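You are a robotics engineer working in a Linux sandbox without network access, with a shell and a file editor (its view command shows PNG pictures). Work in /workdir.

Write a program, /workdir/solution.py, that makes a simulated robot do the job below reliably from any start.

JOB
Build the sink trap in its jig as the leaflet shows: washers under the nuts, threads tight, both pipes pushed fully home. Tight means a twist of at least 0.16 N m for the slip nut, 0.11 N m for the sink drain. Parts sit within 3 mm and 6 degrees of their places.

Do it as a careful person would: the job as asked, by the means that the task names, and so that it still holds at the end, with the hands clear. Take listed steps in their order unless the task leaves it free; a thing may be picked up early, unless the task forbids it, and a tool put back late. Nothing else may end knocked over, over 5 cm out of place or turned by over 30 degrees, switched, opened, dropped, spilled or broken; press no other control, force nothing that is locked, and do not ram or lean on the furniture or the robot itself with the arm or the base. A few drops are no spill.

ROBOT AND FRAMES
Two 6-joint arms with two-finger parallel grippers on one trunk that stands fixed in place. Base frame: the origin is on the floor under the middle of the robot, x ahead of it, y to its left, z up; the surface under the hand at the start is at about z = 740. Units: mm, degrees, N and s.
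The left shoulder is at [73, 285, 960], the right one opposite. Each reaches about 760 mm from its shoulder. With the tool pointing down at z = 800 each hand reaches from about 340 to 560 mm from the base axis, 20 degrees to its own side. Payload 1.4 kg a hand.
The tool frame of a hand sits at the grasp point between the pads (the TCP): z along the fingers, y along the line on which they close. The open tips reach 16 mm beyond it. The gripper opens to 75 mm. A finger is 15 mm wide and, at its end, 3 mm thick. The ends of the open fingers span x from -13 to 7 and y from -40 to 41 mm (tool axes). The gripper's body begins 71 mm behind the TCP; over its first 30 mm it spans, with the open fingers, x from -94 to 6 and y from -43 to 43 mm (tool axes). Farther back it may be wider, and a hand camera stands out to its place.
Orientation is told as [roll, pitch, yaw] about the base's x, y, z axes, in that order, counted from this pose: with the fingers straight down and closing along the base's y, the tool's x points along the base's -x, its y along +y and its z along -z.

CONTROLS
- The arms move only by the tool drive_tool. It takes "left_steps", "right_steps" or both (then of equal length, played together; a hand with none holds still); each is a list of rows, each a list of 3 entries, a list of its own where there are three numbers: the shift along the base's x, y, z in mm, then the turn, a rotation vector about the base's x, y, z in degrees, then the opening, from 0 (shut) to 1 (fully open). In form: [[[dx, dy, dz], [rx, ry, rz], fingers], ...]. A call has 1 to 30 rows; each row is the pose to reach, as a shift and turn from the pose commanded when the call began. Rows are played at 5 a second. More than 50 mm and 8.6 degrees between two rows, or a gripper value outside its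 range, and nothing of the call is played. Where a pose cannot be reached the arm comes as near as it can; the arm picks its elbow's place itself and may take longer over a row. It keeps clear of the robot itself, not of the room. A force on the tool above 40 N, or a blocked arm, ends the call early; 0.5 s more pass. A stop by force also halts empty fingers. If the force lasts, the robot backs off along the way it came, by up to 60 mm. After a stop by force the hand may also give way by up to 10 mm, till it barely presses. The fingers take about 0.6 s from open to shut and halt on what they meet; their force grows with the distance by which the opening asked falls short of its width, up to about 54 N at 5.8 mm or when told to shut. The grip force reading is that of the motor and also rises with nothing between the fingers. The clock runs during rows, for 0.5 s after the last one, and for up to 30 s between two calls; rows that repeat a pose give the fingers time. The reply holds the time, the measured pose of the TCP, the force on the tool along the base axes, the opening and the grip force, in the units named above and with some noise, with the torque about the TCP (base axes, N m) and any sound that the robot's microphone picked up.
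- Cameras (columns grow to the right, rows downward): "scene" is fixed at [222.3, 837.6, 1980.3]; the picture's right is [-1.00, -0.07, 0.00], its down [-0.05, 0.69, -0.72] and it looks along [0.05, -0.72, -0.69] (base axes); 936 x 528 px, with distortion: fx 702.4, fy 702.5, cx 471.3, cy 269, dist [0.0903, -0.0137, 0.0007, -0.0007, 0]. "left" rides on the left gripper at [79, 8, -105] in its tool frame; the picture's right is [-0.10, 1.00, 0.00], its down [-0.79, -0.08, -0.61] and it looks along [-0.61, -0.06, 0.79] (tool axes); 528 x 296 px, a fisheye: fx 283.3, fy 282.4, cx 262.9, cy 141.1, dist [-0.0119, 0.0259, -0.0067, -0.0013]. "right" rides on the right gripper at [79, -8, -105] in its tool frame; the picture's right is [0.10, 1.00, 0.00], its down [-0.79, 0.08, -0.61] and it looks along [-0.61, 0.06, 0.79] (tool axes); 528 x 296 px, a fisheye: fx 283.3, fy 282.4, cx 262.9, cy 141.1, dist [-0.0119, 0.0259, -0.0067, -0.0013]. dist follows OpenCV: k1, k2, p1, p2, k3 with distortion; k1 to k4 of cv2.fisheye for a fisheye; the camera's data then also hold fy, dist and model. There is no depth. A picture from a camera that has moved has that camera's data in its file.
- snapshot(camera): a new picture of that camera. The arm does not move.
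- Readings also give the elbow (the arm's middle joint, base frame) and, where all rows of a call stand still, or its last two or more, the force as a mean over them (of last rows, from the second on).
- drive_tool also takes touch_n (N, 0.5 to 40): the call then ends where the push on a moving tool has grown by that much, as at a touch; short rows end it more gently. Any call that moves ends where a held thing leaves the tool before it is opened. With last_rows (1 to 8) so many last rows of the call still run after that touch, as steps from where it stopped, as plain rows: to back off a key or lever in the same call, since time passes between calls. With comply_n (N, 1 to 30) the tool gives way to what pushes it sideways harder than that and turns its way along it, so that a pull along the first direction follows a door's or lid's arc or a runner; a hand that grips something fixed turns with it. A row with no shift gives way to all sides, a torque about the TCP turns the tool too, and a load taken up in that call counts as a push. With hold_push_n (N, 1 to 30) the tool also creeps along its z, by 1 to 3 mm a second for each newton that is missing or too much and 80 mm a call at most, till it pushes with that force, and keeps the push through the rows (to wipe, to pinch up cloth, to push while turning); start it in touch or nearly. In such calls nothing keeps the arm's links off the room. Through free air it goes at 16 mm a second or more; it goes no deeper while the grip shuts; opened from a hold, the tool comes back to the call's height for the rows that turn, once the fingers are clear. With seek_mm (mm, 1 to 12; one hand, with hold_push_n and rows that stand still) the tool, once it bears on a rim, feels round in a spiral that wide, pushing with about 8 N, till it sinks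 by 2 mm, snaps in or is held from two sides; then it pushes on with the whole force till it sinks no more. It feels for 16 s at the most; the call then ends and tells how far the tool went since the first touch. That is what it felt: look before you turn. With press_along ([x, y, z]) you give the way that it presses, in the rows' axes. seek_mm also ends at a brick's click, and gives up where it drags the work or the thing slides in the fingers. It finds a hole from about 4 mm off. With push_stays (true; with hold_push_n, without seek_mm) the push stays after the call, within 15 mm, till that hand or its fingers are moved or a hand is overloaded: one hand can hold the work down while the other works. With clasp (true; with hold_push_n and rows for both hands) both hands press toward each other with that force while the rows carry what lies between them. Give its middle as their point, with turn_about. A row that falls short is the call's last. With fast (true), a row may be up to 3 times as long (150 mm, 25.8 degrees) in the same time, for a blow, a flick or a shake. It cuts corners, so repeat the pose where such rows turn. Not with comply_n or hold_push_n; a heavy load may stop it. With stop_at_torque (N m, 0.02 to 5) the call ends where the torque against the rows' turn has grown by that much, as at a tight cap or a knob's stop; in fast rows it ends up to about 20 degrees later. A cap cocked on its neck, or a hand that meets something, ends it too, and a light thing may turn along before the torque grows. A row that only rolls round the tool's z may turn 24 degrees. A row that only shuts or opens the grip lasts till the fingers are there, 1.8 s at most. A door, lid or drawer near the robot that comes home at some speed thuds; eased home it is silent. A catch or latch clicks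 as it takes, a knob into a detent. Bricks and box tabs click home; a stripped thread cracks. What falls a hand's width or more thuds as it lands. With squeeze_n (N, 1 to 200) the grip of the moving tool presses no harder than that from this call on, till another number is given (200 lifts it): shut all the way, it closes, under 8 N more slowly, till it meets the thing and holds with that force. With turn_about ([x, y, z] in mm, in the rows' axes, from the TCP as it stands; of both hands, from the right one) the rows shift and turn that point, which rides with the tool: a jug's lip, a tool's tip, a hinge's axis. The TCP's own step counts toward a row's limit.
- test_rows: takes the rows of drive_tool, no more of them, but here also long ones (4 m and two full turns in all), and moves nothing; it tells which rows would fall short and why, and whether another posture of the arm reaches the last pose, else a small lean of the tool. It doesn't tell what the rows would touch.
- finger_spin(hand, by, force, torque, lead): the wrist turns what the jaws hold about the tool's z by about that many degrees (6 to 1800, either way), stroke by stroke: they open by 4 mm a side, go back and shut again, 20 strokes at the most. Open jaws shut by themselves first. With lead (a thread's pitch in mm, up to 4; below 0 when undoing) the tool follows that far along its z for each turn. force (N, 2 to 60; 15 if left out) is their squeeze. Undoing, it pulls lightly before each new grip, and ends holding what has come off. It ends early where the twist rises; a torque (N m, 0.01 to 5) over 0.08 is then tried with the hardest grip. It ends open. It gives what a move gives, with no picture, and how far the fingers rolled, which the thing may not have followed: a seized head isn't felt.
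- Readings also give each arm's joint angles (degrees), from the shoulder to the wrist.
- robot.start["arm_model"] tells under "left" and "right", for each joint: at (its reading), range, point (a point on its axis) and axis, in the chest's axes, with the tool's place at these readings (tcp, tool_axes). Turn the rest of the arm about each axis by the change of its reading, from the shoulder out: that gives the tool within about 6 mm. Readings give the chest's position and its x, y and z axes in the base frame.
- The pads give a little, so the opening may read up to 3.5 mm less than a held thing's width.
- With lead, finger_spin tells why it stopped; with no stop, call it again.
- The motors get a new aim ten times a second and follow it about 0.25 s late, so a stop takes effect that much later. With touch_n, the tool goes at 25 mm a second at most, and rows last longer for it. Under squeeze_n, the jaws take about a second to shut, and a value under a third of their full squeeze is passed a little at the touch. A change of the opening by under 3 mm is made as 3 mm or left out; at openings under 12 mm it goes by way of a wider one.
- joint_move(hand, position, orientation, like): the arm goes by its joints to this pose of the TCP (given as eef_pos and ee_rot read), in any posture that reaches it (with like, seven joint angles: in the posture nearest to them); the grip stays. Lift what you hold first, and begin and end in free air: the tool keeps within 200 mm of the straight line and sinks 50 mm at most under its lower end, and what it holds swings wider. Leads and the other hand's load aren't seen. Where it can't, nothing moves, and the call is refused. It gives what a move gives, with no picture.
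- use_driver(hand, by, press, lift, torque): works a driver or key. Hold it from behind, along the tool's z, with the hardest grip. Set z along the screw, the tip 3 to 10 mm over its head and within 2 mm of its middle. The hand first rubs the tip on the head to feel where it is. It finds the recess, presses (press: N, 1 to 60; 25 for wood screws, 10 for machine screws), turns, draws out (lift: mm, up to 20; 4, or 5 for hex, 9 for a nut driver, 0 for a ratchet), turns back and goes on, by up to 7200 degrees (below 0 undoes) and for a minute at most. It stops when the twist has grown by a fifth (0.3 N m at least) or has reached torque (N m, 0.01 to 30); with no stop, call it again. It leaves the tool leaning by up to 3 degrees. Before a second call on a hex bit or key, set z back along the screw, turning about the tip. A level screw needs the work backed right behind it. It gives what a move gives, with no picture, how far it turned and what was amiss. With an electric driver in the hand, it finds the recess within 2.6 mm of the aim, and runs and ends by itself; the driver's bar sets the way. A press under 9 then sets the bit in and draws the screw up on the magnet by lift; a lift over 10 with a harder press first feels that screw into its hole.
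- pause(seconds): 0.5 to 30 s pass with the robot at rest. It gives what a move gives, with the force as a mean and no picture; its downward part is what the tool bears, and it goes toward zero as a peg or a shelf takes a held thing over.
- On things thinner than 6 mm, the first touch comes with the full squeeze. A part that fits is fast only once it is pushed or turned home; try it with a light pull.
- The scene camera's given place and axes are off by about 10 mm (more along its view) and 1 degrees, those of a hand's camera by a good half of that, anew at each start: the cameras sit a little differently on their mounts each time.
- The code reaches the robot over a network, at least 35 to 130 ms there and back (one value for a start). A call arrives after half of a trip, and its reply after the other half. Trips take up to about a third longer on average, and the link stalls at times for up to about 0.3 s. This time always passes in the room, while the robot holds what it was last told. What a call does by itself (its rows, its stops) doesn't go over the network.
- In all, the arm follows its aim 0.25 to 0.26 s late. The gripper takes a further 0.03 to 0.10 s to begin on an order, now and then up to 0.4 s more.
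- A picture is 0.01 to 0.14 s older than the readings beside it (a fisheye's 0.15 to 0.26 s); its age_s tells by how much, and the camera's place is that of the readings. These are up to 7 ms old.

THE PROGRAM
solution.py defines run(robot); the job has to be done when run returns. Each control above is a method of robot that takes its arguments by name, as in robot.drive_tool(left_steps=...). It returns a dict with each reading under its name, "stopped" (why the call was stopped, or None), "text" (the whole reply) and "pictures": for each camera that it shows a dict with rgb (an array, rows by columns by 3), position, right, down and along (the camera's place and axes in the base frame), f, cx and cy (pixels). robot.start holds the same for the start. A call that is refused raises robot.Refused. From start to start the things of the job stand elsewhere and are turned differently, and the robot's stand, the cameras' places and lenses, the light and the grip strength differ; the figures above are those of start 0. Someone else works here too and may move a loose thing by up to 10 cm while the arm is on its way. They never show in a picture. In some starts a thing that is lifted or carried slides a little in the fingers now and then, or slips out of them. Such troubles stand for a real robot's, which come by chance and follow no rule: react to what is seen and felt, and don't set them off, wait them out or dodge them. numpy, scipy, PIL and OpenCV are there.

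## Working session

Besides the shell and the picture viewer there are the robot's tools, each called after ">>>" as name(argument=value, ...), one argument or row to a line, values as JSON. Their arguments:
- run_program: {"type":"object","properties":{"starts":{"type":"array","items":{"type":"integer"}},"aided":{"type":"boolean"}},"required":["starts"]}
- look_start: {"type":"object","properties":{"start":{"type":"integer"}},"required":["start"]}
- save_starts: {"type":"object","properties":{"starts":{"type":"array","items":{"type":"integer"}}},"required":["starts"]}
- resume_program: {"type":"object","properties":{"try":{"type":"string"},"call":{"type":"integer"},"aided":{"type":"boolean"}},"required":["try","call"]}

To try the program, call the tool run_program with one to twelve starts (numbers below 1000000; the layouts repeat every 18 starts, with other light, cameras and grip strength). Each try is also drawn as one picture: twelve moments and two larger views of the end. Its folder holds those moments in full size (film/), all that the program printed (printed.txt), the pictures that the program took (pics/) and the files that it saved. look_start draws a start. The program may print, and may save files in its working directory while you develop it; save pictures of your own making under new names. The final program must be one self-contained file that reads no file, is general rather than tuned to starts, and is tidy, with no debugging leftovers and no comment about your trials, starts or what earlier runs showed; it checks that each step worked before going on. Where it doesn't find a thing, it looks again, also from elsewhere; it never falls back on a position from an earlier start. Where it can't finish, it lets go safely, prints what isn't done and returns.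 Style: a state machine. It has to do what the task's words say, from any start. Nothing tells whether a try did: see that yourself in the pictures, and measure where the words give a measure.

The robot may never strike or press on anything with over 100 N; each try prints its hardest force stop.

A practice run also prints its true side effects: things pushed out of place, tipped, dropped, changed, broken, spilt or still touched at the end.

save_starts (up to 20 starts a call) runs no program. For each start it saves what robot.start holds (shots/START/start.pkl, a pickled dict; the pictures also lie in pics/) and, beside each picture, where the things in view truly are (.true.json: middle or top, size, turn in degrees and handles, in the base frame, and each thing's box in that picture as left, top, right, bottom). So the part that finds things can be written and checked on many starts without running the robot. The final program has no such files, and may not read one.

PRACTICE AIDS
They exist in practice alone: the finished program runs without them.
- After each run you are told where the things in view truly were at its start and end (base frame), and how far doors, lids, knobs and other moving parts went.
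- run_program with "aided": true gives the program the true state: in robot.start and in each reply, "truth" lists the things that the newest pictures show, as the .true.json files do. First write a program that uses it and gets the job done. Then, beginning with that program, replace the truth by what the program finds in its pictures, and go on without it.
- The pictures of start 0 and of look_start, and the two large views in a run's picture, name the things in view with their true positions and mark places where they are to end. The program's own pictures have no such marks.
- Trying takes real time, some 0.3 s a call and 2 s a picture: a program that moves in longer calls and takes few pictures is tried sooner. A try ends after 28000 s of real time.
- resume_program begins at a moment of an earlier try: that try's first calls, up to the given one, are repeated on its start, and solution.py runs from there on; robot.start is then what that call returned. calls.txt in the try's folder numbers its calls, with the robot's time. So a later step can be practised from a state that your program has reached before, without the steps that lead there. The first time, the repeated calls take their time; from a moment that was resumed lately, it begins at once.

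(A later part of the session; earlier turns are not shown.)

```bash
cd /workdir; cat src/f_arm.py src/d_hand.py
```

```text
# ---------------------------------------------------------------- moving an arm

HOME = np.array([0.0, -12.0, 97.0, 70.0, 90.0, 0.0])
JOINT_SETS = np.array([[(k >> j) & 1 for j in range(6)] for k in range(64)], float)


class Trouble(Exception):
    """A step did not work out; the message says how."""


class Arm:
    """One arm. Its joints stick within a dead band round their command, so it is commanded joint by joint."""
    JERK = np.array([0.12, 0.18, 0.28, 0.18, 0.1, 0.1])
    PULL = np.array([0.35, 0.4, 0.3, 0.3, 0.28, 0.32])
    SHAKE = np.array([[0, 1, -1, 0, 1, 0], [1, 0, 0, 1, 0, 1], [0, -1, 1, 0, -1, 0], [-1, 0, 0, -1, 0, -1]])

    def __init__(self, robot, name, arms):
        self.robot, self.name, self.arms = robot, name, arms
        self.side = 1 if name == 'right' else -1
        self.links = Kinematics(self.side)
        self.errors, self.drift = np.zeros(len(ARM_ERROR_SPREAD)), np.zeros(6)
        self.seat = nominal_seat(self.side)
        self.fingers, self.squeeze = 1.0, 200.0
        self.held, self.hold, self.width = None, IDENTITY, 0.0
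        self.bias, self.more_band, self.more_tap = np.array([0, 0.07, -0.2, 0, 0, 0]), np.zeros(6), np.zeros((2, 6))
        self.heard = ''
        self.read(robot.start)
        self.lose_step()

    @property
    def other(self):
        return next(arm for arm in self.arms if arm is not self)

    def read(self, reply):
        told = shift(reply[self.name + '_eef_pos'])
        told[:3, :3] = Rotation.from_euler('xyz', reply[self.name + '_ee_rot'], degrees=True).as_matrix()
        q, noise = np.delete(np.array(reply[self.name + '_joint angles'], float), 2), np.repeat([0.05, 0.03], 3)
        miss, J = difference(self.links.tool(q), told @ TOOL_DOWN) / noise, self.links.jacobian(q, told[:3, 3]) / noise[:, None]
        self.q = q + np.linalg.solve(J.T @ J + np.eye(6) / 0.03 ** 2, J.T @ miss)
        self.opening = float(reply[self.name + '_gripper_width'])
        self.force, self.torque = (np.array(reply[self.name + key], float) for key in ('_contact_force', '_torque'))

    def call(self, control, **arguments):
        try:
            reply = getattr(self.robot, control)(**arguments)
        except self.robot.Refused as refusal:
            raise Trouble('the robot refused a move (%s)' % refusal)
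        for arm in self.arms:
            arm.read(reply)
            if reply['stopped']:
                arm.lose_step()
        self.heard += str(reply.get('heard') or '')
        return reply

    def lose_step(self):
        """After a stop the robot takes the measured pose for the command, which is then known only roughly."""
        self.command, self.in_step, self.way = self.q, False, np.zeros(6)

    # -- where the hand is

    def true_joints(self, q, lead=0.0):
        return q + self.drift + arm_bends(self.errors, self.links.gravity(q), lead)

    def joints(self):
        """How the joints truly stand now."""
        return self.true_joints(self.q, self.command - self.q)

    def tool(self):
        return self.links.tool(self.joints())

    def readings_for(self, q):
        """The readings at which the joints truly stand at q."""
        return 2 * q - self.true_joints(q, self.balance(q))

    def look(self):
        picture = HandPicture(self.robot.snapshot(camera=self.name)['pictures'][self.name], self)
        picture.place()
        return picture

    # -- commands

    def band(self, q):
        """How far the command runs ahead of joints that move."""
        return np.array([0.18, 0.13 * max(self.links.gravity(q)[1], 4.0), 0.9, 0.72, 0.68, 0.55]) + self.more_band

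    def balance(self, q):
        """The lead of the command that just bears the arm and what it holds."""
        if self.held is None:
            return self.bias
        return self.bias + self.load_for(apply(self.links.tool(q) @ self.hold, self.held.shape.middle), self.held.weight * UP, q=q)

    def load_for(self, point, force, torque=(0, 0, 0), q=None):
        """The further lead with which the tool exerts a force (N) at a point, and a torque (N m)."""
        J = self.links.jacobian(self.q if q is None else q, point)
        return (np.degrees(np.asarray(force) @ J[:3]) / 1000 + np.asarray(torque) @ J[3:]) / STIFFNESS

    def learn_lag(self, slid):
        """Learn from joints that have just slid through free air."""
        surprise = slid * (self.command - self.q - self.balance(self.q) - self.way * self.band(self.q))
        note('lag', self, slid)
        if self.in_step:
            self.bias = self.bias + 0.15 * np.clip(surprise, -0.8, 0.8)
            self.more_band = np.clip(self.more_band + 0.1 * self.way * np.clip(surprise, -0.8, 0.8), -0.4, 0.8)
        self.in_step &= norm(surprise) < 2.2

    def row_count(self, a, b):
        """How many rows it takes at least to go from one set of joint angles to another."""
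        probe = self.links.tool(np.linspace(a, b, 9))
        steps = as_nudge(inv(probe[:-1]) @ probe[1:])
        return 8 * max(np.linalg.norm(steps[:, :3], axis=1).max() / 42, np.linalg.norm(steps[:, 3:], axis=1).max() / 7.8,
                       np.abs(b - a).max() / 80)

    def rows_to(self, commands):
        rows = [self.command]
        for command in np.clip(commands, JOINT_LOW, JOINT_HIGH):
            rows += list(np.linspace(rows[-1], command, int(self.row_count(rows[-1], command)) + 2)[1:])
        return rows[1:]

    def eased(self, a, b):
        """The way from a to b, begun and ended gently, so that the arm does not swing."""
        count = self.row_count(a, b)
        speeds = np.sin(np.linspace(0, np.pi, int(1.15 * count + 2.2 * np.sqrt(count)) + 4)[1:-1]) ** 1.5
        speeds = np.minimum(speeds, 0.8 if count > 8 else 1.0)
        return list(a + np.outer(np.cumsum(speeds) / speeds.sum(), b - a))

    def play(self, commands, rest=1, **options):
        """Run through joint commands. Returns why the robot stopped early, or None."""
        rows = self.rows_to(list(commands) + [commands[-1]] * rest)
        while rows:
            batch, rows = rows[:30], rows[30:]
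            origin = self.links.tool(self.command)
            steps = [difference(origin, T) for T in self.links.tool(np.array(batch))]
            steps = [[step[:3].tolist(), step[3:].tolist(), self.fingers] for step in steps]
            reply = self.call('drive_tool', squeeze_n=self.squeeze, **{self.name + '_steps': steps}, **options)
            self.command = batch[-1]
            stopped = reply['stopped'] or next((key for key in reply if 'out of reach' in key), None)
            if stopped:
                self.lose_step()
                return stopped
        return None

    def jump(self, q):
        """Go by the robot's own joint move, after which the command is known exactly."""
        T = self.links.tool(q)
        angles = Rotation.from_matrix((T @ TOOL_DOWN)[:3, :3]).as_euler('xyz', degrees=True)
        reply = self.call('joint_move', hand=self.name, position=T[:3, 3].tolist(), orientation=angles.tolist(),
                          like=np.insert(q, 2, 0.0).tolist())
        if not reply['stopped']:
            self.command, self.in_step, self.way = np.array(q, float), True, np.zeros(6)

    def follow(self, path, rest=1, load=None, **options):
        """Take the joints along a path, leading each one by its lag, and by load(q) if that is given."""
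        commands, here, command, way = [], self.q, self.command, self.way
        for q in path:
            moving = np.abs(q - here) > 0.15
            way, here = np.where(moving, np.sign(q - here), way), np.where(moving, q, here)
            lead = self.balance(q) + way * self.band(q)
            command = np.where(moving, q + lead, command) if load is None else here + lead + load(q)
            commands.append(command)
        self.way = way
        return self.play(commands, rest, **options)

    def joints_for(self, poses, point):
        """True joint angles for poses of the tool that are near the present one."""
        offset = self.joints() - self.readings_for(self.joints())
        path = [self.links.nearest(T, point, JOINT_LOW + offset + 0.5, JOINT_HIGH + offset - 0.5) for T in poses]
        if any(q is None for q in path):
            raise Trouble('the %s arm cannot reach that far' % self.name)

    def glide(self, goal, pace=10.0, point=(0, 0, 0), force=None, **options):
        """Take a point of the tool in a straight line to where it is at the pose `goal`, by `pace` mm a row at most."""
        def load(q):
            return self.load_for(apply(self.links.tool(q), point), force, q=q)

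        start, goal = self.tool() @ shift(point), goal @ shift(point)
        way = difference(start, goal)
        count = int(1.5 * max(norm(way[:3]), 2 * norm(way[3:])) / pace) + 2
        poses = np.array([displaced(start, way * share) for share in (1 - np.cos(np.linspace(0, np.pi, count + 1)[1:])) / 2])
        path = self.joints_for(poses @ inv(shift(point)), point) - self.joints() + self.readings_for(self.joints())
        return self.follow(path, load=None if force is None else load, **options)

    def least_pull(self, way):
        """The short pull, in these directions, that only just stirs the joints."""
        return way * (1.4 * self.band(self.q) + self.PULL + self.more_tap[(way > 0).astype(int), range(6)])

    def shake(self, goals, point, forces):
        """Draw the tool toward poses while tapping all joints to and fro, so that none sticks and the hand yields like a spring.

        There is one round of taps for each pose, with a force that the tool is to exert at a point.
        """
        path = self.joints_for(goals, apply(inv(self.tool()), point))
        path += np.linspace(self.joints() - path[0], 0, len(path) + 1)[1:]
        levels = [self.readings_for(q) + self.balance(q) + self.load_for(point, force) for q, force in zip(path, forces)]
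        self.way = np.zeros(6)
        return self.play([level + self.least_pull(way) for level in levels for way in self.SHAKE] + levels[-1:], rest=0)

    def tap(self, change, load=0.0, free=True):
        """Move joints a little by a short pull, after which none is left on the verge of slipping."""
        before, way, size = self.joints(), np.sign(change), np.abs(change)
        side, level = (way > 0).astype(int), self.readings_for(before) + self.balance(self.q) + load
        stopped = self.play([level + self.least_pull(way) + change + 0.4 * way * (1 - np.exp(-size / 0.7)), level + change], rest=0)
        moved = way * (self.joints() - before)
        lesson = np.where(moved < 0.06, 0.1 + 0.4 * np.minimum(size, 0.6), 0.35 * np.clip(size - moved, -0.8, 0.5))
        self.more_tap[side, range(6)] = np.clip(self.more_tap[side, range(6)] + free * np.abs(way) * lesson, -1.2, 1.5)
        self.way = np.zeros(6)
        note('tap', self, change, self.joints() - before)
        return stopped

    def best_change(self, miss, point, weights):
        """The joint changes expected to leave the least weighted miss, given that a joint that moves also jerks."""
        A, b = weights @ self.links.jacobian(self.joints(), point), weights @ miss
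        B, noise = A * JOINT_SETS[:, None], np.sum(A * A, 0)
        changes = np.linalg.solve(B.swapaxes(1, 2) @ B + np.diag(0.02 + 0.02 * noise), (b @ B)[..., None])[..., 0] * JOINT_SETS
        left = np.sum((changes @ A.T - b) ** 2, 1) + (0.6 * self.JERK ** 2 * JOINT_SETS + 0.05 * changes ** 2) @ noise
        return changes[np.argmin(left)]

    def settle(self, goal, aim, tries=8):
        """Bring the tool to a pose as closely as the aim asks. Returns the weighted miss that is left."""
        for attempt in range(tries + 1):
            miss, point = aim.miss(self.tool(), goal)
            left = norm(aim.weights @ miss)
            if left < 1.0 or attempt == tries:
                break
            change = self.best_change(miss, point, aim.weights)
            if not change.any():
                break
            far = attempt < 3 and left > 3 and np.abs(self.links.joints(goal) - self.joints()).max() > 4.5
            if self.glide(goal, pace=4, point=aim.point) if far else self.tap(change):
                raise Trouble('the %s hand ran into something' % self.name)
        return left

    def pressing(self, point, force):
        """The command with which the tool, where it stands, exerts a force at a point."""
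        load = self.load_for(point, force)
        return self.q + self.balance(self.q) + load + 0.7 * np.clip(load / 0.5, -1, 1) * self.band(self.q)

    def can_keep(self, command):
        """Whether the robot lets the arm stay this far behind its command."""
        lead = difference(self.links.tool(self.q), self.links.tool(command))
        return norm(lead[:3]) < 135 and norm(lead[3:]) < 27

    def relax(self, rows=2):
        """Stop pressing."""
        self.way = np.zeros(6)
        return self.play(np.linspace(self.command, self.readings_for(self.joints()) + self.balance(self.q), rows + 1)[1:], rest=0)

    def grip(self, opening=0.0, squeeze=200.0):
        self.fingers, self.squeeze = float(np.clip(opening / FULL_OPENING, 0, 1)), squeeze
        return self.play([self.command], rest=2)


class Aim:
    """How exactly a point of the tool is to be placed: across and along an axis, in tilt and in spin about the axis."""

    def __init__(self, point=(0, 0, 0), axis=UP, across=1.0, along=1.0, tilt=1.5, spin=3.0):
        self.point = np.array(point, float)
        on = np.outer(unit(axis), unit(axis))
        self.weights = np.zeros((6, 6))
        self.weights[:3, :3] = on / along + (np.eye(3) - on) / across
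        self.weights[3:, 3:] = on / spin + (np.eye(3) - on) / tilt

    def miss(self, tool, goal):
        here = tool @ shift(self.point)
        return difference(here, goal @ shift(self.point)), here[:3, 3]


class HandPicture(Picture):
    """A hand camera's picture, with the state of the arm that took it."""

    def __init__(self, data, arm):
        super().__init__(data)
        self.arm, self.q, self.lead, self.opening = arm, arm.q, arm.command - arm.q, arm.opening
        self.whole, self.hues, self.kind, self.other_q = self.free, None, None, arm.other.q

    def place(self):
        """Work out the camera's pose, and which pixels the gripper covers, from the present calibration."""
        self.tool = self.arm.links.tool(self.arm.true_joints(self.q, self.lead))
        self.pose = self.tool @ self.arm.seat
        covered = np.zeros(self.whole.shape, np.uint8)
        for block in hand_blocks(self.arm.side, self.opening):
            for corners in block[ConvexHull(block, qhull_options='QJ').simplices]:
                self.paint(covered, apply(inv(self.arm.seat), corners), 1)
        self.free = self.whole & (cv2.dilate(covered, np.ones((5, 5), np.uint8)) == 0)


# ---------------------------------------------------------------- the gripper
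# Finger points are (x, u, z) in the tool's frame, with u counted outward from the pad.

FULL_OPENING = 75.0
FINGER_TIP = [(-17.6, 0.5, 1.9), (-4.4, 0.1, 14.5), (7.4, 0.5, 16.0), (6.5, 3.0, 14.5), (6.65, 7.65, -12.5)]
FINGER_EDGES = {-1: [(-46.6, 1.9, -35.6)] + FINGER_TIP + [(6.4, 23.7, -50.1), (3.8, 25.7, -63.0)],
                1: [(-55.2, 1.8, -46.2)] + FINGER_TIP + [(7.1, 24.7, -55.1), (6.8, 25.0, -62.0)]}
SLIDER_EDGES = ([(7.25, -8.0, -64.9), (7.25, -33.0, -64.9)], [(3.3, -35.3, -65.1), (1.5, -35.3, -71.7)])
FINGER_BALLS = np.array([  # x, u, z, radius
    (5.3, 1.6, 14.3, 1.7), (1.0, 1.6, 14.0, 1.7), (-3.2, 1.6, 13.3, 1.7),
    (4.8, 2.1, 9.5, 2.2), (-1.5, 2.1, 9.0, 2.2), (-7.5, 2.1, 8.0, 2.2),
    (4.3, 2.7, 3.0, 2.7), (-5.0, 2.7, 2.5, 2.7), (-14.0, 2.7, 1.5, 2.7),
    (3.6, 3.5, -5.0, 3.5), (-8.0, 3.5, -5.0, 3.5), (-19.0, 3.5, -5.5, 3.5),
    (2.5, 4.6, -15.0, 4.7), (-11.0, 4.6, -15.0, 4.7), (-25.0, 4.6, -15.0, 4.7),
    (0.5, 7.0, -27.0, 7.5), (-16.0, 7.0, -27.0, 7.5), (-32.0, 7.0, -27.0, 7.5),
    (-2.0, 10.5, -41.0, 10.5), (-21.0, 10.5, -41.0, 10.5), (-40.0, 10.5, -41.0, 10.5),
    (-3.0, 14.0, -57.0, 14.0), (-29.0, 14.0, -57.0, 14.0), (-55.0, 14.0, -57.0, 14.0), (-78.0, 13.0, -68.0, 15.0)])
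BODY_BALLS = np.array([(x, y, -78.0, 17.0) for x in (-82, -56, -30, -4) for y in (-32, -11, 11, 32)]
                      + [(-44, 0, -105, 36), (-44, 0, -135, 36), (15, 0, -118, 15), (42, 0, -118, 14), (62, 0, -116, 14)])


def finger_points(points, side, finger, opening):
    P = np.array(points, float)
    P[..., 1] = side * finger * (P[..., 1] + opening / 2)
    return P


def nominal_seat(side):
    """The hand camera's pose in the tool's frame, as designed."""
    return shift(79, -8 * side, -105) @ rot_z(90 - 5.6 * side) @ rot_x(-37.75)


def finger_shape(side, opening):
    lines = [finger_points(FINGER_EDGES[finger], side, finger, opening) for finger in (-1, 1)]
    lines += [finger_points(edge, side, -1, opening) for edge in SLIDER_EDGES]
    return Shape([Lines(*map(list, lines))], (0, 0, -20), 1.0)


def hand_blocks(side, opening):
    """Corners of convex blocks that cover what the hand's own camera sees of it."""
    blocks = [[(x, y, z) for x in (-94, 9) for y in (-47, 47) for z in (-71, -100)],
              finger_points([(x, u, z) for x in (-15, 7.5) for u in (-35.5, 25) for z in (-64.8, -80)], side, -1, opening),
              finger_points([(x, u, z) for x in (-94, -70) for u in (-35.5, 25) for z in (-64.8, -80)], side, 1, opening)]
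    for finger, edge in FINGER_EDGES.items():
        blocks.append(finger_points(FINGER_TIP, side, finger, opening))
        upper = edge[:2] + edge[5:] + [(-70, 2, -63), (-70, 25, -63), (7, 25, -72), (7, 3, -63)]
        blocks.append(finger_points(upper, side, finger, opening))
    return [np.array(block, float) for block in blocks]


@functools.lru_cache(maxsize=200)
def hand_balls(side, opening):
    """Balls (x, y, z, radius) that cover the gripper and its camera."""
    fingers = [finger_points(FINGER_BALLS, side, finger, opening) for finger in (-1, 1)]
    return np.vstack(fingers + [BODY_BALLS, [(83, -8 * side, -110, 24)]])
```

```bash
cd /workdir; cat src/j_space.py src/g_models.py; cat dev/f1d.py; sed -n '/^class Outline/,/^def fit/p' src/c_vision.py
```

```text
# ---------------------------------------------------------------- keeping clear of things

FAR, ROOMY = 40.0, 22.0
LEVERS = np.radians([650.0, 600.0, 450.0, 260.0, 200.0, 110.0])  # mm that the hand moves for a degree of each joint
LINK_BALLS = {1: [(0, 0, 80, 42), (0, 0, 140, 40), (0, 0, 200, 40), (0, 0, 264, 46)],
              2: [(-45, 0, 55, 40), (-60, 0, 105, 36), (-60, 0, 150, 36), (-60, 0, 195, 36), (-60, 0, 245, 46)],
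              3: [(0, 0, 37, 40), (0, 0, 74, 46)]}
TRUNK = Thing('trunk', Shape([Box((-90, -440, 805), (168, 440, 905)), Box((-110, -65, 890), (20, 65, 1600))], (0, 0, 900), 700, 5.0),
              pose=IDENTITY)


def moved_balls(T, balls):
    balls = np.asarray(balls, float)
    P = apply(T, balls[:, :3])
    return np.concatenate([P, np.broadcast_to(balls[:, 3:], P.shape[:-1] + (1,))], -1)


def load_balls(thing, hold):
    """Balls that cover a thing held at pose `hold` in the tool's frame."""
    P = thing.shape.surface(14.0 if thing.shape.radius > 40 else 10.0)
    return moved_balls(hold, np.hstack([P, np.ones((len(P), 1))]))


def tool_balls(arm, opening=None):
    """Balls, in the tool's frame, that cover the hand and what it holds now."""
    balls = hand_balls(arm.side, arm.opening if opening is None else opening)
    return balls if arm.held is None else np.vstack([balls, load_balls(arm.held, arm.hold)])


def arm_balls(arm, q, on_tool):
    """The balls of the links, then those on the tool, in the base frame, for true joint angles q."""
    F = arm.links.frames(q)
    return np.concatenate([moved_balls(F[k], balls) for k, balls in LINK_BALLS.items()] + [moved_balls(F[-1], on_tool)], -2)


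def ball_thing(balls):
    middle = balls[:, :3].mean(0)
    radius = np.max(np.linalg.norm(balls[:, :3] - middle, axis=1) + balls[:, 3])
    return Thing('arm', Shape([Balls(balls)], middle, radius, 2.0), pose=IDENTITY)


def ball_things(balls):
    """An arm's balls as two obstacles: its links and its hand."""
    return [ball_thing(group) for group in np.split(balls, [sum(map(len, LINK_BALLS.values()))])]


def gaps_to_each(balls, things):
    """The least distance, up to FAR, from each set of balls to the table and to each of the things."""
    P, r = balls[..., :3], balls[..., 3]
    each = [np.min(P[..., 2] - TABLE_Z - r, -1)]
    for thing in things:
        gap, near = np.full(r.shape, FAR), np.linalg.norm(P - thing.middle, axis=-1) - r < thing.shape.radius + FAR
        if near.any():
            gap[near] = thing.distance(P[near]) - r[near]
        each.append(gap.min(-1))
    return np.minimum(each, FAR)


def gaps(balls, things):
    return gaps_to_each(balls, things).min(0)


def ball_gap(some, others):
    some, others = some.reshape(-1, 4), others.reshape(-1, 4)
    return (cdist(some[:, :3], others[:, :3]) - some[:, 3:] - others[:, 3]).min()


def travel(a, b):
    """A measure, in mm, of the way between two sets of joint angles."""
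    return np.linalg.norm((np.asarray(b) - a) * LEVERS, axis=-1)


def cheapest_route(start, moves, is_goal, effort=4000):
    """Best-first search that tests a move only once it looks best. Returns the moves' details, or None.

    moves(state) yields (cost, estimate of the rest, next state, test); test() gives None or (further cost, detail).
    """
    order = itertools.count()
    heap, reached = [(0.0, next(order), 0.0, start, None, [])], set()
    while heap and effort > 0:
        estimate, _, cost, state, test, route = heapq.heappop(heap)
        if state in reached:
            continue
        if test is not None:
            effort -= 1
            result = test()
            if result is not None:
                heapq.heappush(heap, (estimate + result[0], next(order), cost + result[0], state, None, route + [result[1]]))
        elif is_goal(state):
            return route
        else:
            reached.add(state)
            for step, rest, following, test in moves(state):
                heapq.heappush(heap, (cost + step + rest, next(order), cost + step, following, test, route))
    return None


def find_path(arm, start, goal, on_tool, things, room, slope, chance):
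    """Joint angles to pass through from start to goal, keeping `room` from all things.

    From those that are nearer than that at one of the ends, the way has to draw off at least at this slope.
    """
    ends = np.array([start, goal])
    tight = gaps_to_each(arm_balls(arm, ends, on_tool), things) - 1.5
    tools = arm.links.tool(ends)
    backed = [shift(0, 0, up) @ tools @ shift(0, 0, -back) for up, back in ((30, 0), (60, 0), (0, 50), (40, 40), (110, 0), (80, 60), (170, 50))]
    homes = [[q[0], *HOME[1:]] for q in ends] + [[q[0], -25, 90, *q[3:]] for q in ends]
    centres = np.vstack([ends, homes])
    scattered = centres[chance.integers(len(centres), size=60)] + chance.normal(size=(60, 6)) * [15, 15, 15, 20, 20, 30]
    vias = np.vstack([arm.links.joints(np.vstack(backed)), homes, scattered])
    vias = vias[joint_margin(vias) > 3]
    nodes = np.vstack([ends, vias[gaps(arm_balls(arm, vias, on_tool), things) > room]])

    def test(i, j):
        Q = np.linspace(nodes[i], nodes[j], int(travel(nodes[i], nodes[j]) / 12) + 2)
        needed = np.minimum(room, np.min(tight[..., None] + slope * travel(ends[:, None], Q), 1))
        return (0.0, nodes[j]) if np.all(gaps_to_each(arm_balls(arm, Q, on_tool), things) > needed) else None

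    def moves(i):
        for j, (step, rest) in enumerate(zip(travel(nodes[i], nodes), travel(nodes[1], nodes))):
            yield step + 40, rest, j, functools.partial(test, i, j)

    return cheapest_route(0, moves, lambda i: i == 1, 300)


def outward(azimuth, tilt, roll=0.0):
    """Orientation of a tool that leans from straight down toward an azimuth."""
    return rot_z(azimuth) @ rot_y(-np.asarray(tilt, float)) @ TOOL_DOWN @ rot_z(roll)


def viewpoints(arm, target, near, far, dip, chance, count=2500):
    """True joint angles at which the camera sees a target `dip` degrees beyond the fingertips, and their ranges."""
    R = outward(heading(target - arm.links.base) + chance.uniform(-55, 55, count), chance.uniform(-25, 45, count),
                chance.uniform(-45, 45, count))
    ranges = chance.uniform(near, far, count)
    seen = apply(arm.seat @ rot_x(dip), ranges[:, None] * UP)
    Q = arm.links.joints(shift(target) @ R @ shift(-seen))
    usable = joint_margin(Q) > 4
    return Q[usable], ranges[usable]


# ---------------------------------------------------------------- the jig and the parts
# Each part's frame has z up as it is assembled, and its origin at its lowest point.

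TABLE, NEUTRAL, WOOD, BROWN, BLUE, RED, UNKNOWN = range(7)
WHITE, CHROME = 7, 8  # two kinds of NEUTRAL


def rectangle(x0, x1, y0, y1, z):
    return [(x0, y0, z), (x1, y0, z), (x1, y1, z), (x0, y1, z), (x0, y0, z)]


def jig_shape():
    """The jig, with x from SINK to WALL and its labels toward -y."""
    plate, wall, cheek = 10.1, 85.8, 76.5
    solids, lines = [Box((-110, -60, 0), (110, 60, plate))], [rectangle(-110, 110, -60, 60, z) for z in (0, plate)]
    for s in (-1, 1):
        solids += [Box((s * 58.1, -32, plate), (s * 78.2, 32, wall - 1.7)), Box((s * 61, -32, plate), (s * 78.2, 32, wall))]
        lines += [rectangle(s * 19.8, s * 60.6, -53, -38.1, plate), rectangle(s * 61, s * 78.2, -32, 32, wall),
                  [(s * 78.2, -32, plate), (s * 78.2, 32, plate)]]
        for u in (-1, 1):
            solids.append(Box((s * 31.15, u * 17.9, plate), (s * 78.2, u * 32, cheek - 1.7)))
            lines += [[(s * 78.2, u * 32, wall), (s * 78.2, u * 32, plate), (s * 31.15, u * 32, plate),
                       (s * 31.15, u * 32, cheek), (s * 58.1, u * 32, cheek)],
                      [(s * 31.15, u * 32, plate), (s * 31.15, u * 17.9, plate), (s * 31.15, u * 17.9, cheek - 2.9)],
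                      [(s * 31.15, u * 32, cheek), (s * 31.15, u * 20.8, cheek)]]
    return Shape(solids + [Lines(*lines)], (0, 0, 30), 130, 1.5)


def turned_shape(profile, rings, hue=None):
    profile = np.array(profile, float)
    (radius, top), bottom = profile.max(0), profile[:, 1].min()
    return Shape([Turned(profile, profile[rings])], (0, 0, (top + bottom) / 2), np.hypot(radius, (top - bottom) / 2) + 1, 0.6, hue)


def bend_leg(length):
    profile = [(14, 0), (17.5, 0), (17.5, length - 30), (21.5, length - 28), (21.5, length), (20, length),
               (20, length - 3), (16.2, length - 3.1), (16.2, length - 26), (14, length - 26)]
    return Turned(profile, profile[3:6])


def pipe(length):
    return Turned([(14, 0), (16, 0), (16, length), (14, length)], [(16, length), (14, length)])


JIG = jig_shape()
BEND = Shape([(Elbow(40, 17.5, 180), shift(0, 0, 57.5) @ rot_x(-90)), (bend_leg(72.5), shift(-40, 0, 57.5)),
              (bend_leg(52.5), shift(40, 0, 57.5))], (0, 0, 70), 90)
WALL_ARM = Shape([(pipe(45), shift(0, 0, 45) @ rot_x(180)), (Elbow(30, 16, 90), shift(30, 0, 45) @ rot_x(90) @ rot_z(90)),
                  (pipe(125), shift(30, 0, 75) @ rot_y(90))], (70, 0, 50), 105)
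TAILPIECE = turned_shape([(14, 0), (16, 0), (16, 73.5), (16, 85), (14, 85)], [0, 1, 2, 3, 4])
NUT = turned_shape([(22, 0), (25.5, 0), (25.5, 18), (24.5, 20), (16.85, 20), (16.85, 16.6), (22, 16.6)], [0, 1, 3, 4, 5])
DRAIN = turned_shape([(16.5, 0), (20, 0), (20, 37), (29, 37), (29, 39), (18, 39), (16.5, 36.5)], [0, 1, 3, 4, 5])
FLANGE = turned_shape([(17.6, 0), (29, 0), (29, 8.8), (25.5, 13), (21.5, 16), (17.6, 16)], [0, 1, 2, 5])
WASHER = turned_shape([(16.5, 0), (18.1, 0), (19, 9.8), (16.5, 9.8)], [0, 1, 2, 3], BLUE)
GASKET = turned_shape([(10.6, 0), (13, 0), (13, 7.3), (16, 7.3), (16, 9.8), (10.6, 9.8)], [0, 1, 3, 4, 5], RED)
STRAINER = turned_shape([(0, 0), (16.5, 0), (16.5, 12), (21, 12), (21, 13.5), (3, 13.5), (3, 21), (6.3, 21), (6.3, 31.5),
                         (4.3, 33.5), (0, 33.5)], [1, 4, 7, 9])
BOARD = Shape([Box((-110, -67.5, 0), (110, 67.5, 14)), Lines(*[rectangle(-110, 110, -67.5, 67.5, z) for z in (0, 14)])],
              (0, 0, 7), 130, 1.5)
PEG_TOPS = np.array([(x, -35, 22.0) for x in (-75, -5, 65)])
PEGS = Shape([(Turned([(0, 14), (r, 14), (r, top), (0, top)], []), shift(x, y, 0))
              for x, y, r, top in ((-75, -35, 17, 22), (-5, -35, 17, 22), (65, -35, 14, 22), (65, -35, 9, 25), (-75, 30, 13, 34))],
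             (0, 0, 20), 110)
LEAFLET = Shape([(Box((-225, 0, 0), (225, 150, 340)), rot_x(-30))], (0, 150, 110), 300, 3.0)
LEAFLET_FACE = apply(rot_x(-33), [(-222, 0, 0), (222, 0, 0), (222, 0, 340), (-222, 0, 340)])
JIG_LABELS = [np.array(rectangle(s * 17, s * 64, -56, -35, 10)[:4], float) for s in (-1, 1)]
from ck import *
place=shift(128,0,75-1.6)@rot_y(-90)
S=np.arange(-30,25,.5)
def profile(pic,A):
    out=[]
    for s in S:
        T=A@place@shift(0,0,s); o=Outline(pic,FLANGE,T,[(WALL_ARM,A)])
        out.append(o.match_at(T,np.zeros((1,2)))[0] if o.count>20 else 0)
    return np.array(out)
for d in sorted(glob.glob('/workdir/runs/065_start*'))+sorted(glob.glob('/workdir/runs/06[34]_start*'))[:0]:
    L=[l.split() for l in open(d+'/log.txt')]; views=[]; bend=None
    for i,w in enumerate(L):
        if len(w)>3 and w[1]=='STATE': views=[]
        if len(w)>3 and w[1]=='#watched': views.append(int(w[0]))
        if len(w)>3 and w[1]=='EXAMINED' and w[3]=='bend' and bend is None: bend=np.array(w[-5:-2],float)
        if len(w)>3 and w[1]=='EXAMINED' and w[3]=='flange':
            c=np.array(w[-5:-2],float); c+=.5*np.sign(c); b=bend+.5*np.sign(bend)
            r=np.hypot(norm(c[:2]-b[:2]),c[2]-809.2); true=-(r-np.hypot(160,97.9))*187.6/160
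            ps=[]
            for n in views[-4:]:
                pic,poses=pickle.load(open(f'{d}/g/{n}.pkl','rb')); ps.append(profile(pic,dict(poses)['wall arm']))
            tot=np.mean(ps,0); k=np.argmax(tot)
            print(d[-2:],w[0],'true %.1f'%true,'old',w[4],'new %.1f (%.2f; next %.2f)'%(S[k],tot[k],tot[np.abs(S-S[k])>3].max()),[float(S[np.argmax(p)]) for p in ps],flush=True)
            views=[]
class Outline:
    """The visible edges of a shape in one picture, to be matched with the picture's edges."""
    FAINT, CLEAR = 0.012, 0.05

    def __init__(self, picture, shape, T, others=(), spacing=3.0, mask=True):
        """T is the shape's pose in the camera's frame; others are (shape, pose in that frame)."""
        self.picture, self.hue = picture, shape.hue
        eye = inv(T)[:3, 3]
        P, along = shape.edges(eye, spacing * norm(eye - shape.middle) / picture.focal[0])
        uv = picture.project(apply(T, P))
        inside = np.all((uv > 2) & (uv < [picture.width - 3, picture.height - 3]), 1)
        self.masked = mask
        length = np.linalg.norm(np.cross(along, unit(eye - P)), axis=1)
        evenly = np.diff(np.floor(np.cumsum(np.minimum(1.2 * length, 1))), prepend=0) > 0
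        keep = (picture.shows(uv) if mask else inside) & (length > 0.2) & evenly
        P, along = P[keep], along[keep]
        keep = ~shape.hides(P, eye)
        P, along = P[keep], along[keep]
        for other, U in others:
            keep = ~other.hides(apply(inv(U) @ T, P), inv(U)[:3, 3])
            P, along = P[keep], along[keep]
        self.points, self.along, self.count = P, along, len(P)

    def projected(self, T):
        uv = self.picture.project(apply(T, self.points))
        d = unit(self.picture.project(apply(T, self.points + 0.1 * self.along)) - uv)
        return uv, np.stack([d[:, 1], -d[:, 0]], 1)

    def match_at(self, T, offsets):
        """Mean edge match (0 to 1) of the outline when shifted by each of the pixel offsets."""
        uv, normal = self.projected(T)
        every = max(1, self.count // 150)
        uv, normal = uv[::every, None] + offsets, normal[::every]
        strength, level = self.picture.edge_strength(uv, normal)
        match = np.clip((strength / level - 0.5 * self.FAINT) / self.CLEAR, 0, 1) ** 0.7
        return (np.where(self.picture.shows(uv), match, 0.15) if self.masked else match).mean(0)

    def search(self, T, doubt, chance):
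        """The nudge of the shape, within about the covariance `doubt`, that best lays the outline on edges."""
        picture, every = self.picture, max(1, self.count // 80)
        P, normal = self.points[::every], self.projected(T)[1][::every]
        ridges = picture.ridges() * (1.0 if self.hue is None else picture.close_to(self.hue))
        direction = np.round(np.degrees(np.arctan2(normal[:, 1], normal[:, 0])) / 22.5).astype(int) % 8
        motions = np.array([np.tile(e, (len(P), 1)) for e in np.eye(3)] + [np.radians(np.cross(e, P)) for e in np.eye(3)]) @ T[:3, :3].T
        X, prior = apply(T, P), np.linalg.inv(doubt)
        J = np.sum((picture.project(X + 0.01 * motions) - picture.project(X)) * normal, -1) * 100
        nudges = chance.multivariate_normal(np.zeros(6), 2 * doubt, 4000)
        for blur in (3.0, 1.6, 1.0, 0.6, 0.0):
            u, v = np.moveaxis(np.round(picture.project(X + np.tensordot(nudges, motions, 1))).astype(int), -1, 0)
            match = ridges[direction, v.clip(0, picture.height - 1), u.clip(0, picture.width - 1)].mean(1)
            best = nudges[np.argsort(0.005 * np.sum(nudges @ prior * nudges, 1) - match)[:int(10 + 30 * blur)]]
            if blur:
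                scatter = np.linalg.inv((2 + 4 / blur) * prior + 3 * J @ J.T / (len(P) * blur ** 2))
                nudges = np.vstack([best, chance.choice(best, 1200) + chance.multivariate_normal(np.zeros(6), scatter, 1200)])
        return best[0]

    def seek(self, T, reach):
        """Find up to three picture edges near each outline point."""
        self.uv, self.normal = self.projected(T)
        steps = np.arange(-reach - 0.5, reach + 0.75, 0.5)
        spots = self.uv[:, None] + self.normal[:, None] * steps[:, None]
        side = np.stack([-self.normal[:, 1], self.normal[:, 0]], 1)[:, None]
        s, level = self.picture.edge_strength(spots, self.normal)
        s = (s + sum(self.picture.edge_strength(spots + k * side, self.normal)[0] for k in (-1.2, 1.2))) / 3
        a, b, c = s[:, :-2], s[:, 1:-1], s[:, 2:]
        peak = np.where((b > a) & (b >= c), b / level[:, 1:-1], 0)
        if self.masked:
            peak *= self.picture.shows(spots[:, 1:-1])
        if self.hue is not None:
            peak *= sample(self.picture.close_to(self.hue), spots[:, 1:-1])
        place = steps[1:-1] + 0.25 * (c - a) / np.maximum(2 * b - a - c, 1e-6)
        best = np.argsort(-peak, 1)[:, :3]
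        peak, self.found = np.take_along_axis(peak, best, 1), np.take_along_axis(place, best, 1)
        self.worth = np.clip((peak - self.FAINT) / self.CLEAR, 0, 1) ** 0.7 * (0.4 + 0.6 * peak / (peak[:, :1] + 1e-9))

    def errors(self, T, scale):
        """Distance of each point from its best edge, and the weight of that match."""
        moved = np.sum((self.picture.project(apply(T, self.points)) - self.uv) * self.normal, 1)
        error = moved[:, None] - self.found
        weight = self.worth / (1 + (error / scale) ** 2) ** 2
        best = np.argmax(weight, 1)[:, None]
        return np.take_along_axis(error, best, 1)[:, 0], np.take_along_axis(weight, best, 1)[:, 0]

    def equations(self, T, scale):
        """Normal equations for a nudge of the shape in its own frame."""
        error, weight = self.errors(T, scale)
        X = apply(T, self.points)
        uv = self.picture.project(X)
        slope = np.stack([np.sum((self.picture.project(X + 0.01 * e) - uv) * self.normal, 1) for e in np.eye(3)], 1)
        slope = 100 * slope @ T[:3, :3]
        J = np.hstack([slope, np.radians(np.cross(self.points, slope))])
        weight = weight / (1.3 * max(scale, 1.0)) ** 2
        return J.T @ (J * weight[:, None]), J.T @ (error * weight)

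    def support(self, T):
        """Share of the outline that lies on picture edges."""
        if self.count < 8:
            return 0.0
        self.seek(T, 2)
        error, weight = self.errors(T, 1.5)
        return float(np.mean((np.abs(error) < 1.2) & (weight > 0.1)))


def linearised(poses_of, x):
    """The poses for the numbers x, and how each pose is nudged by each number."""
    poses = np.array(poses_of(x))
    return poses, np.stack([1e3 * as_nudge(inv(poses) @ np.array(poses_of(x + 1e-3 * e))) for e in np.eye(len(x))], -1)


def sought(poses_of, outlines, doubt, x, chance):
    """Numbers near x, within the covariance `doubt`, found by a wide search for each outline that is not None."""
    change = np.zeros(len(x))
    for outline, T, chain in zip(outlines, *linearised(poses_of, x)):
        if outline is not None and outline.count >= 20:
            own = chain @ doubt @ chain.T + 1e-4 * np.eye(6)
            change += doubt @ chain.T @ np.linalg.solve(own, outline.search(T, own, chance) - chain @ change)
    return x + change


def fit(poses_of, outlines, spread, stages, x=None):
```

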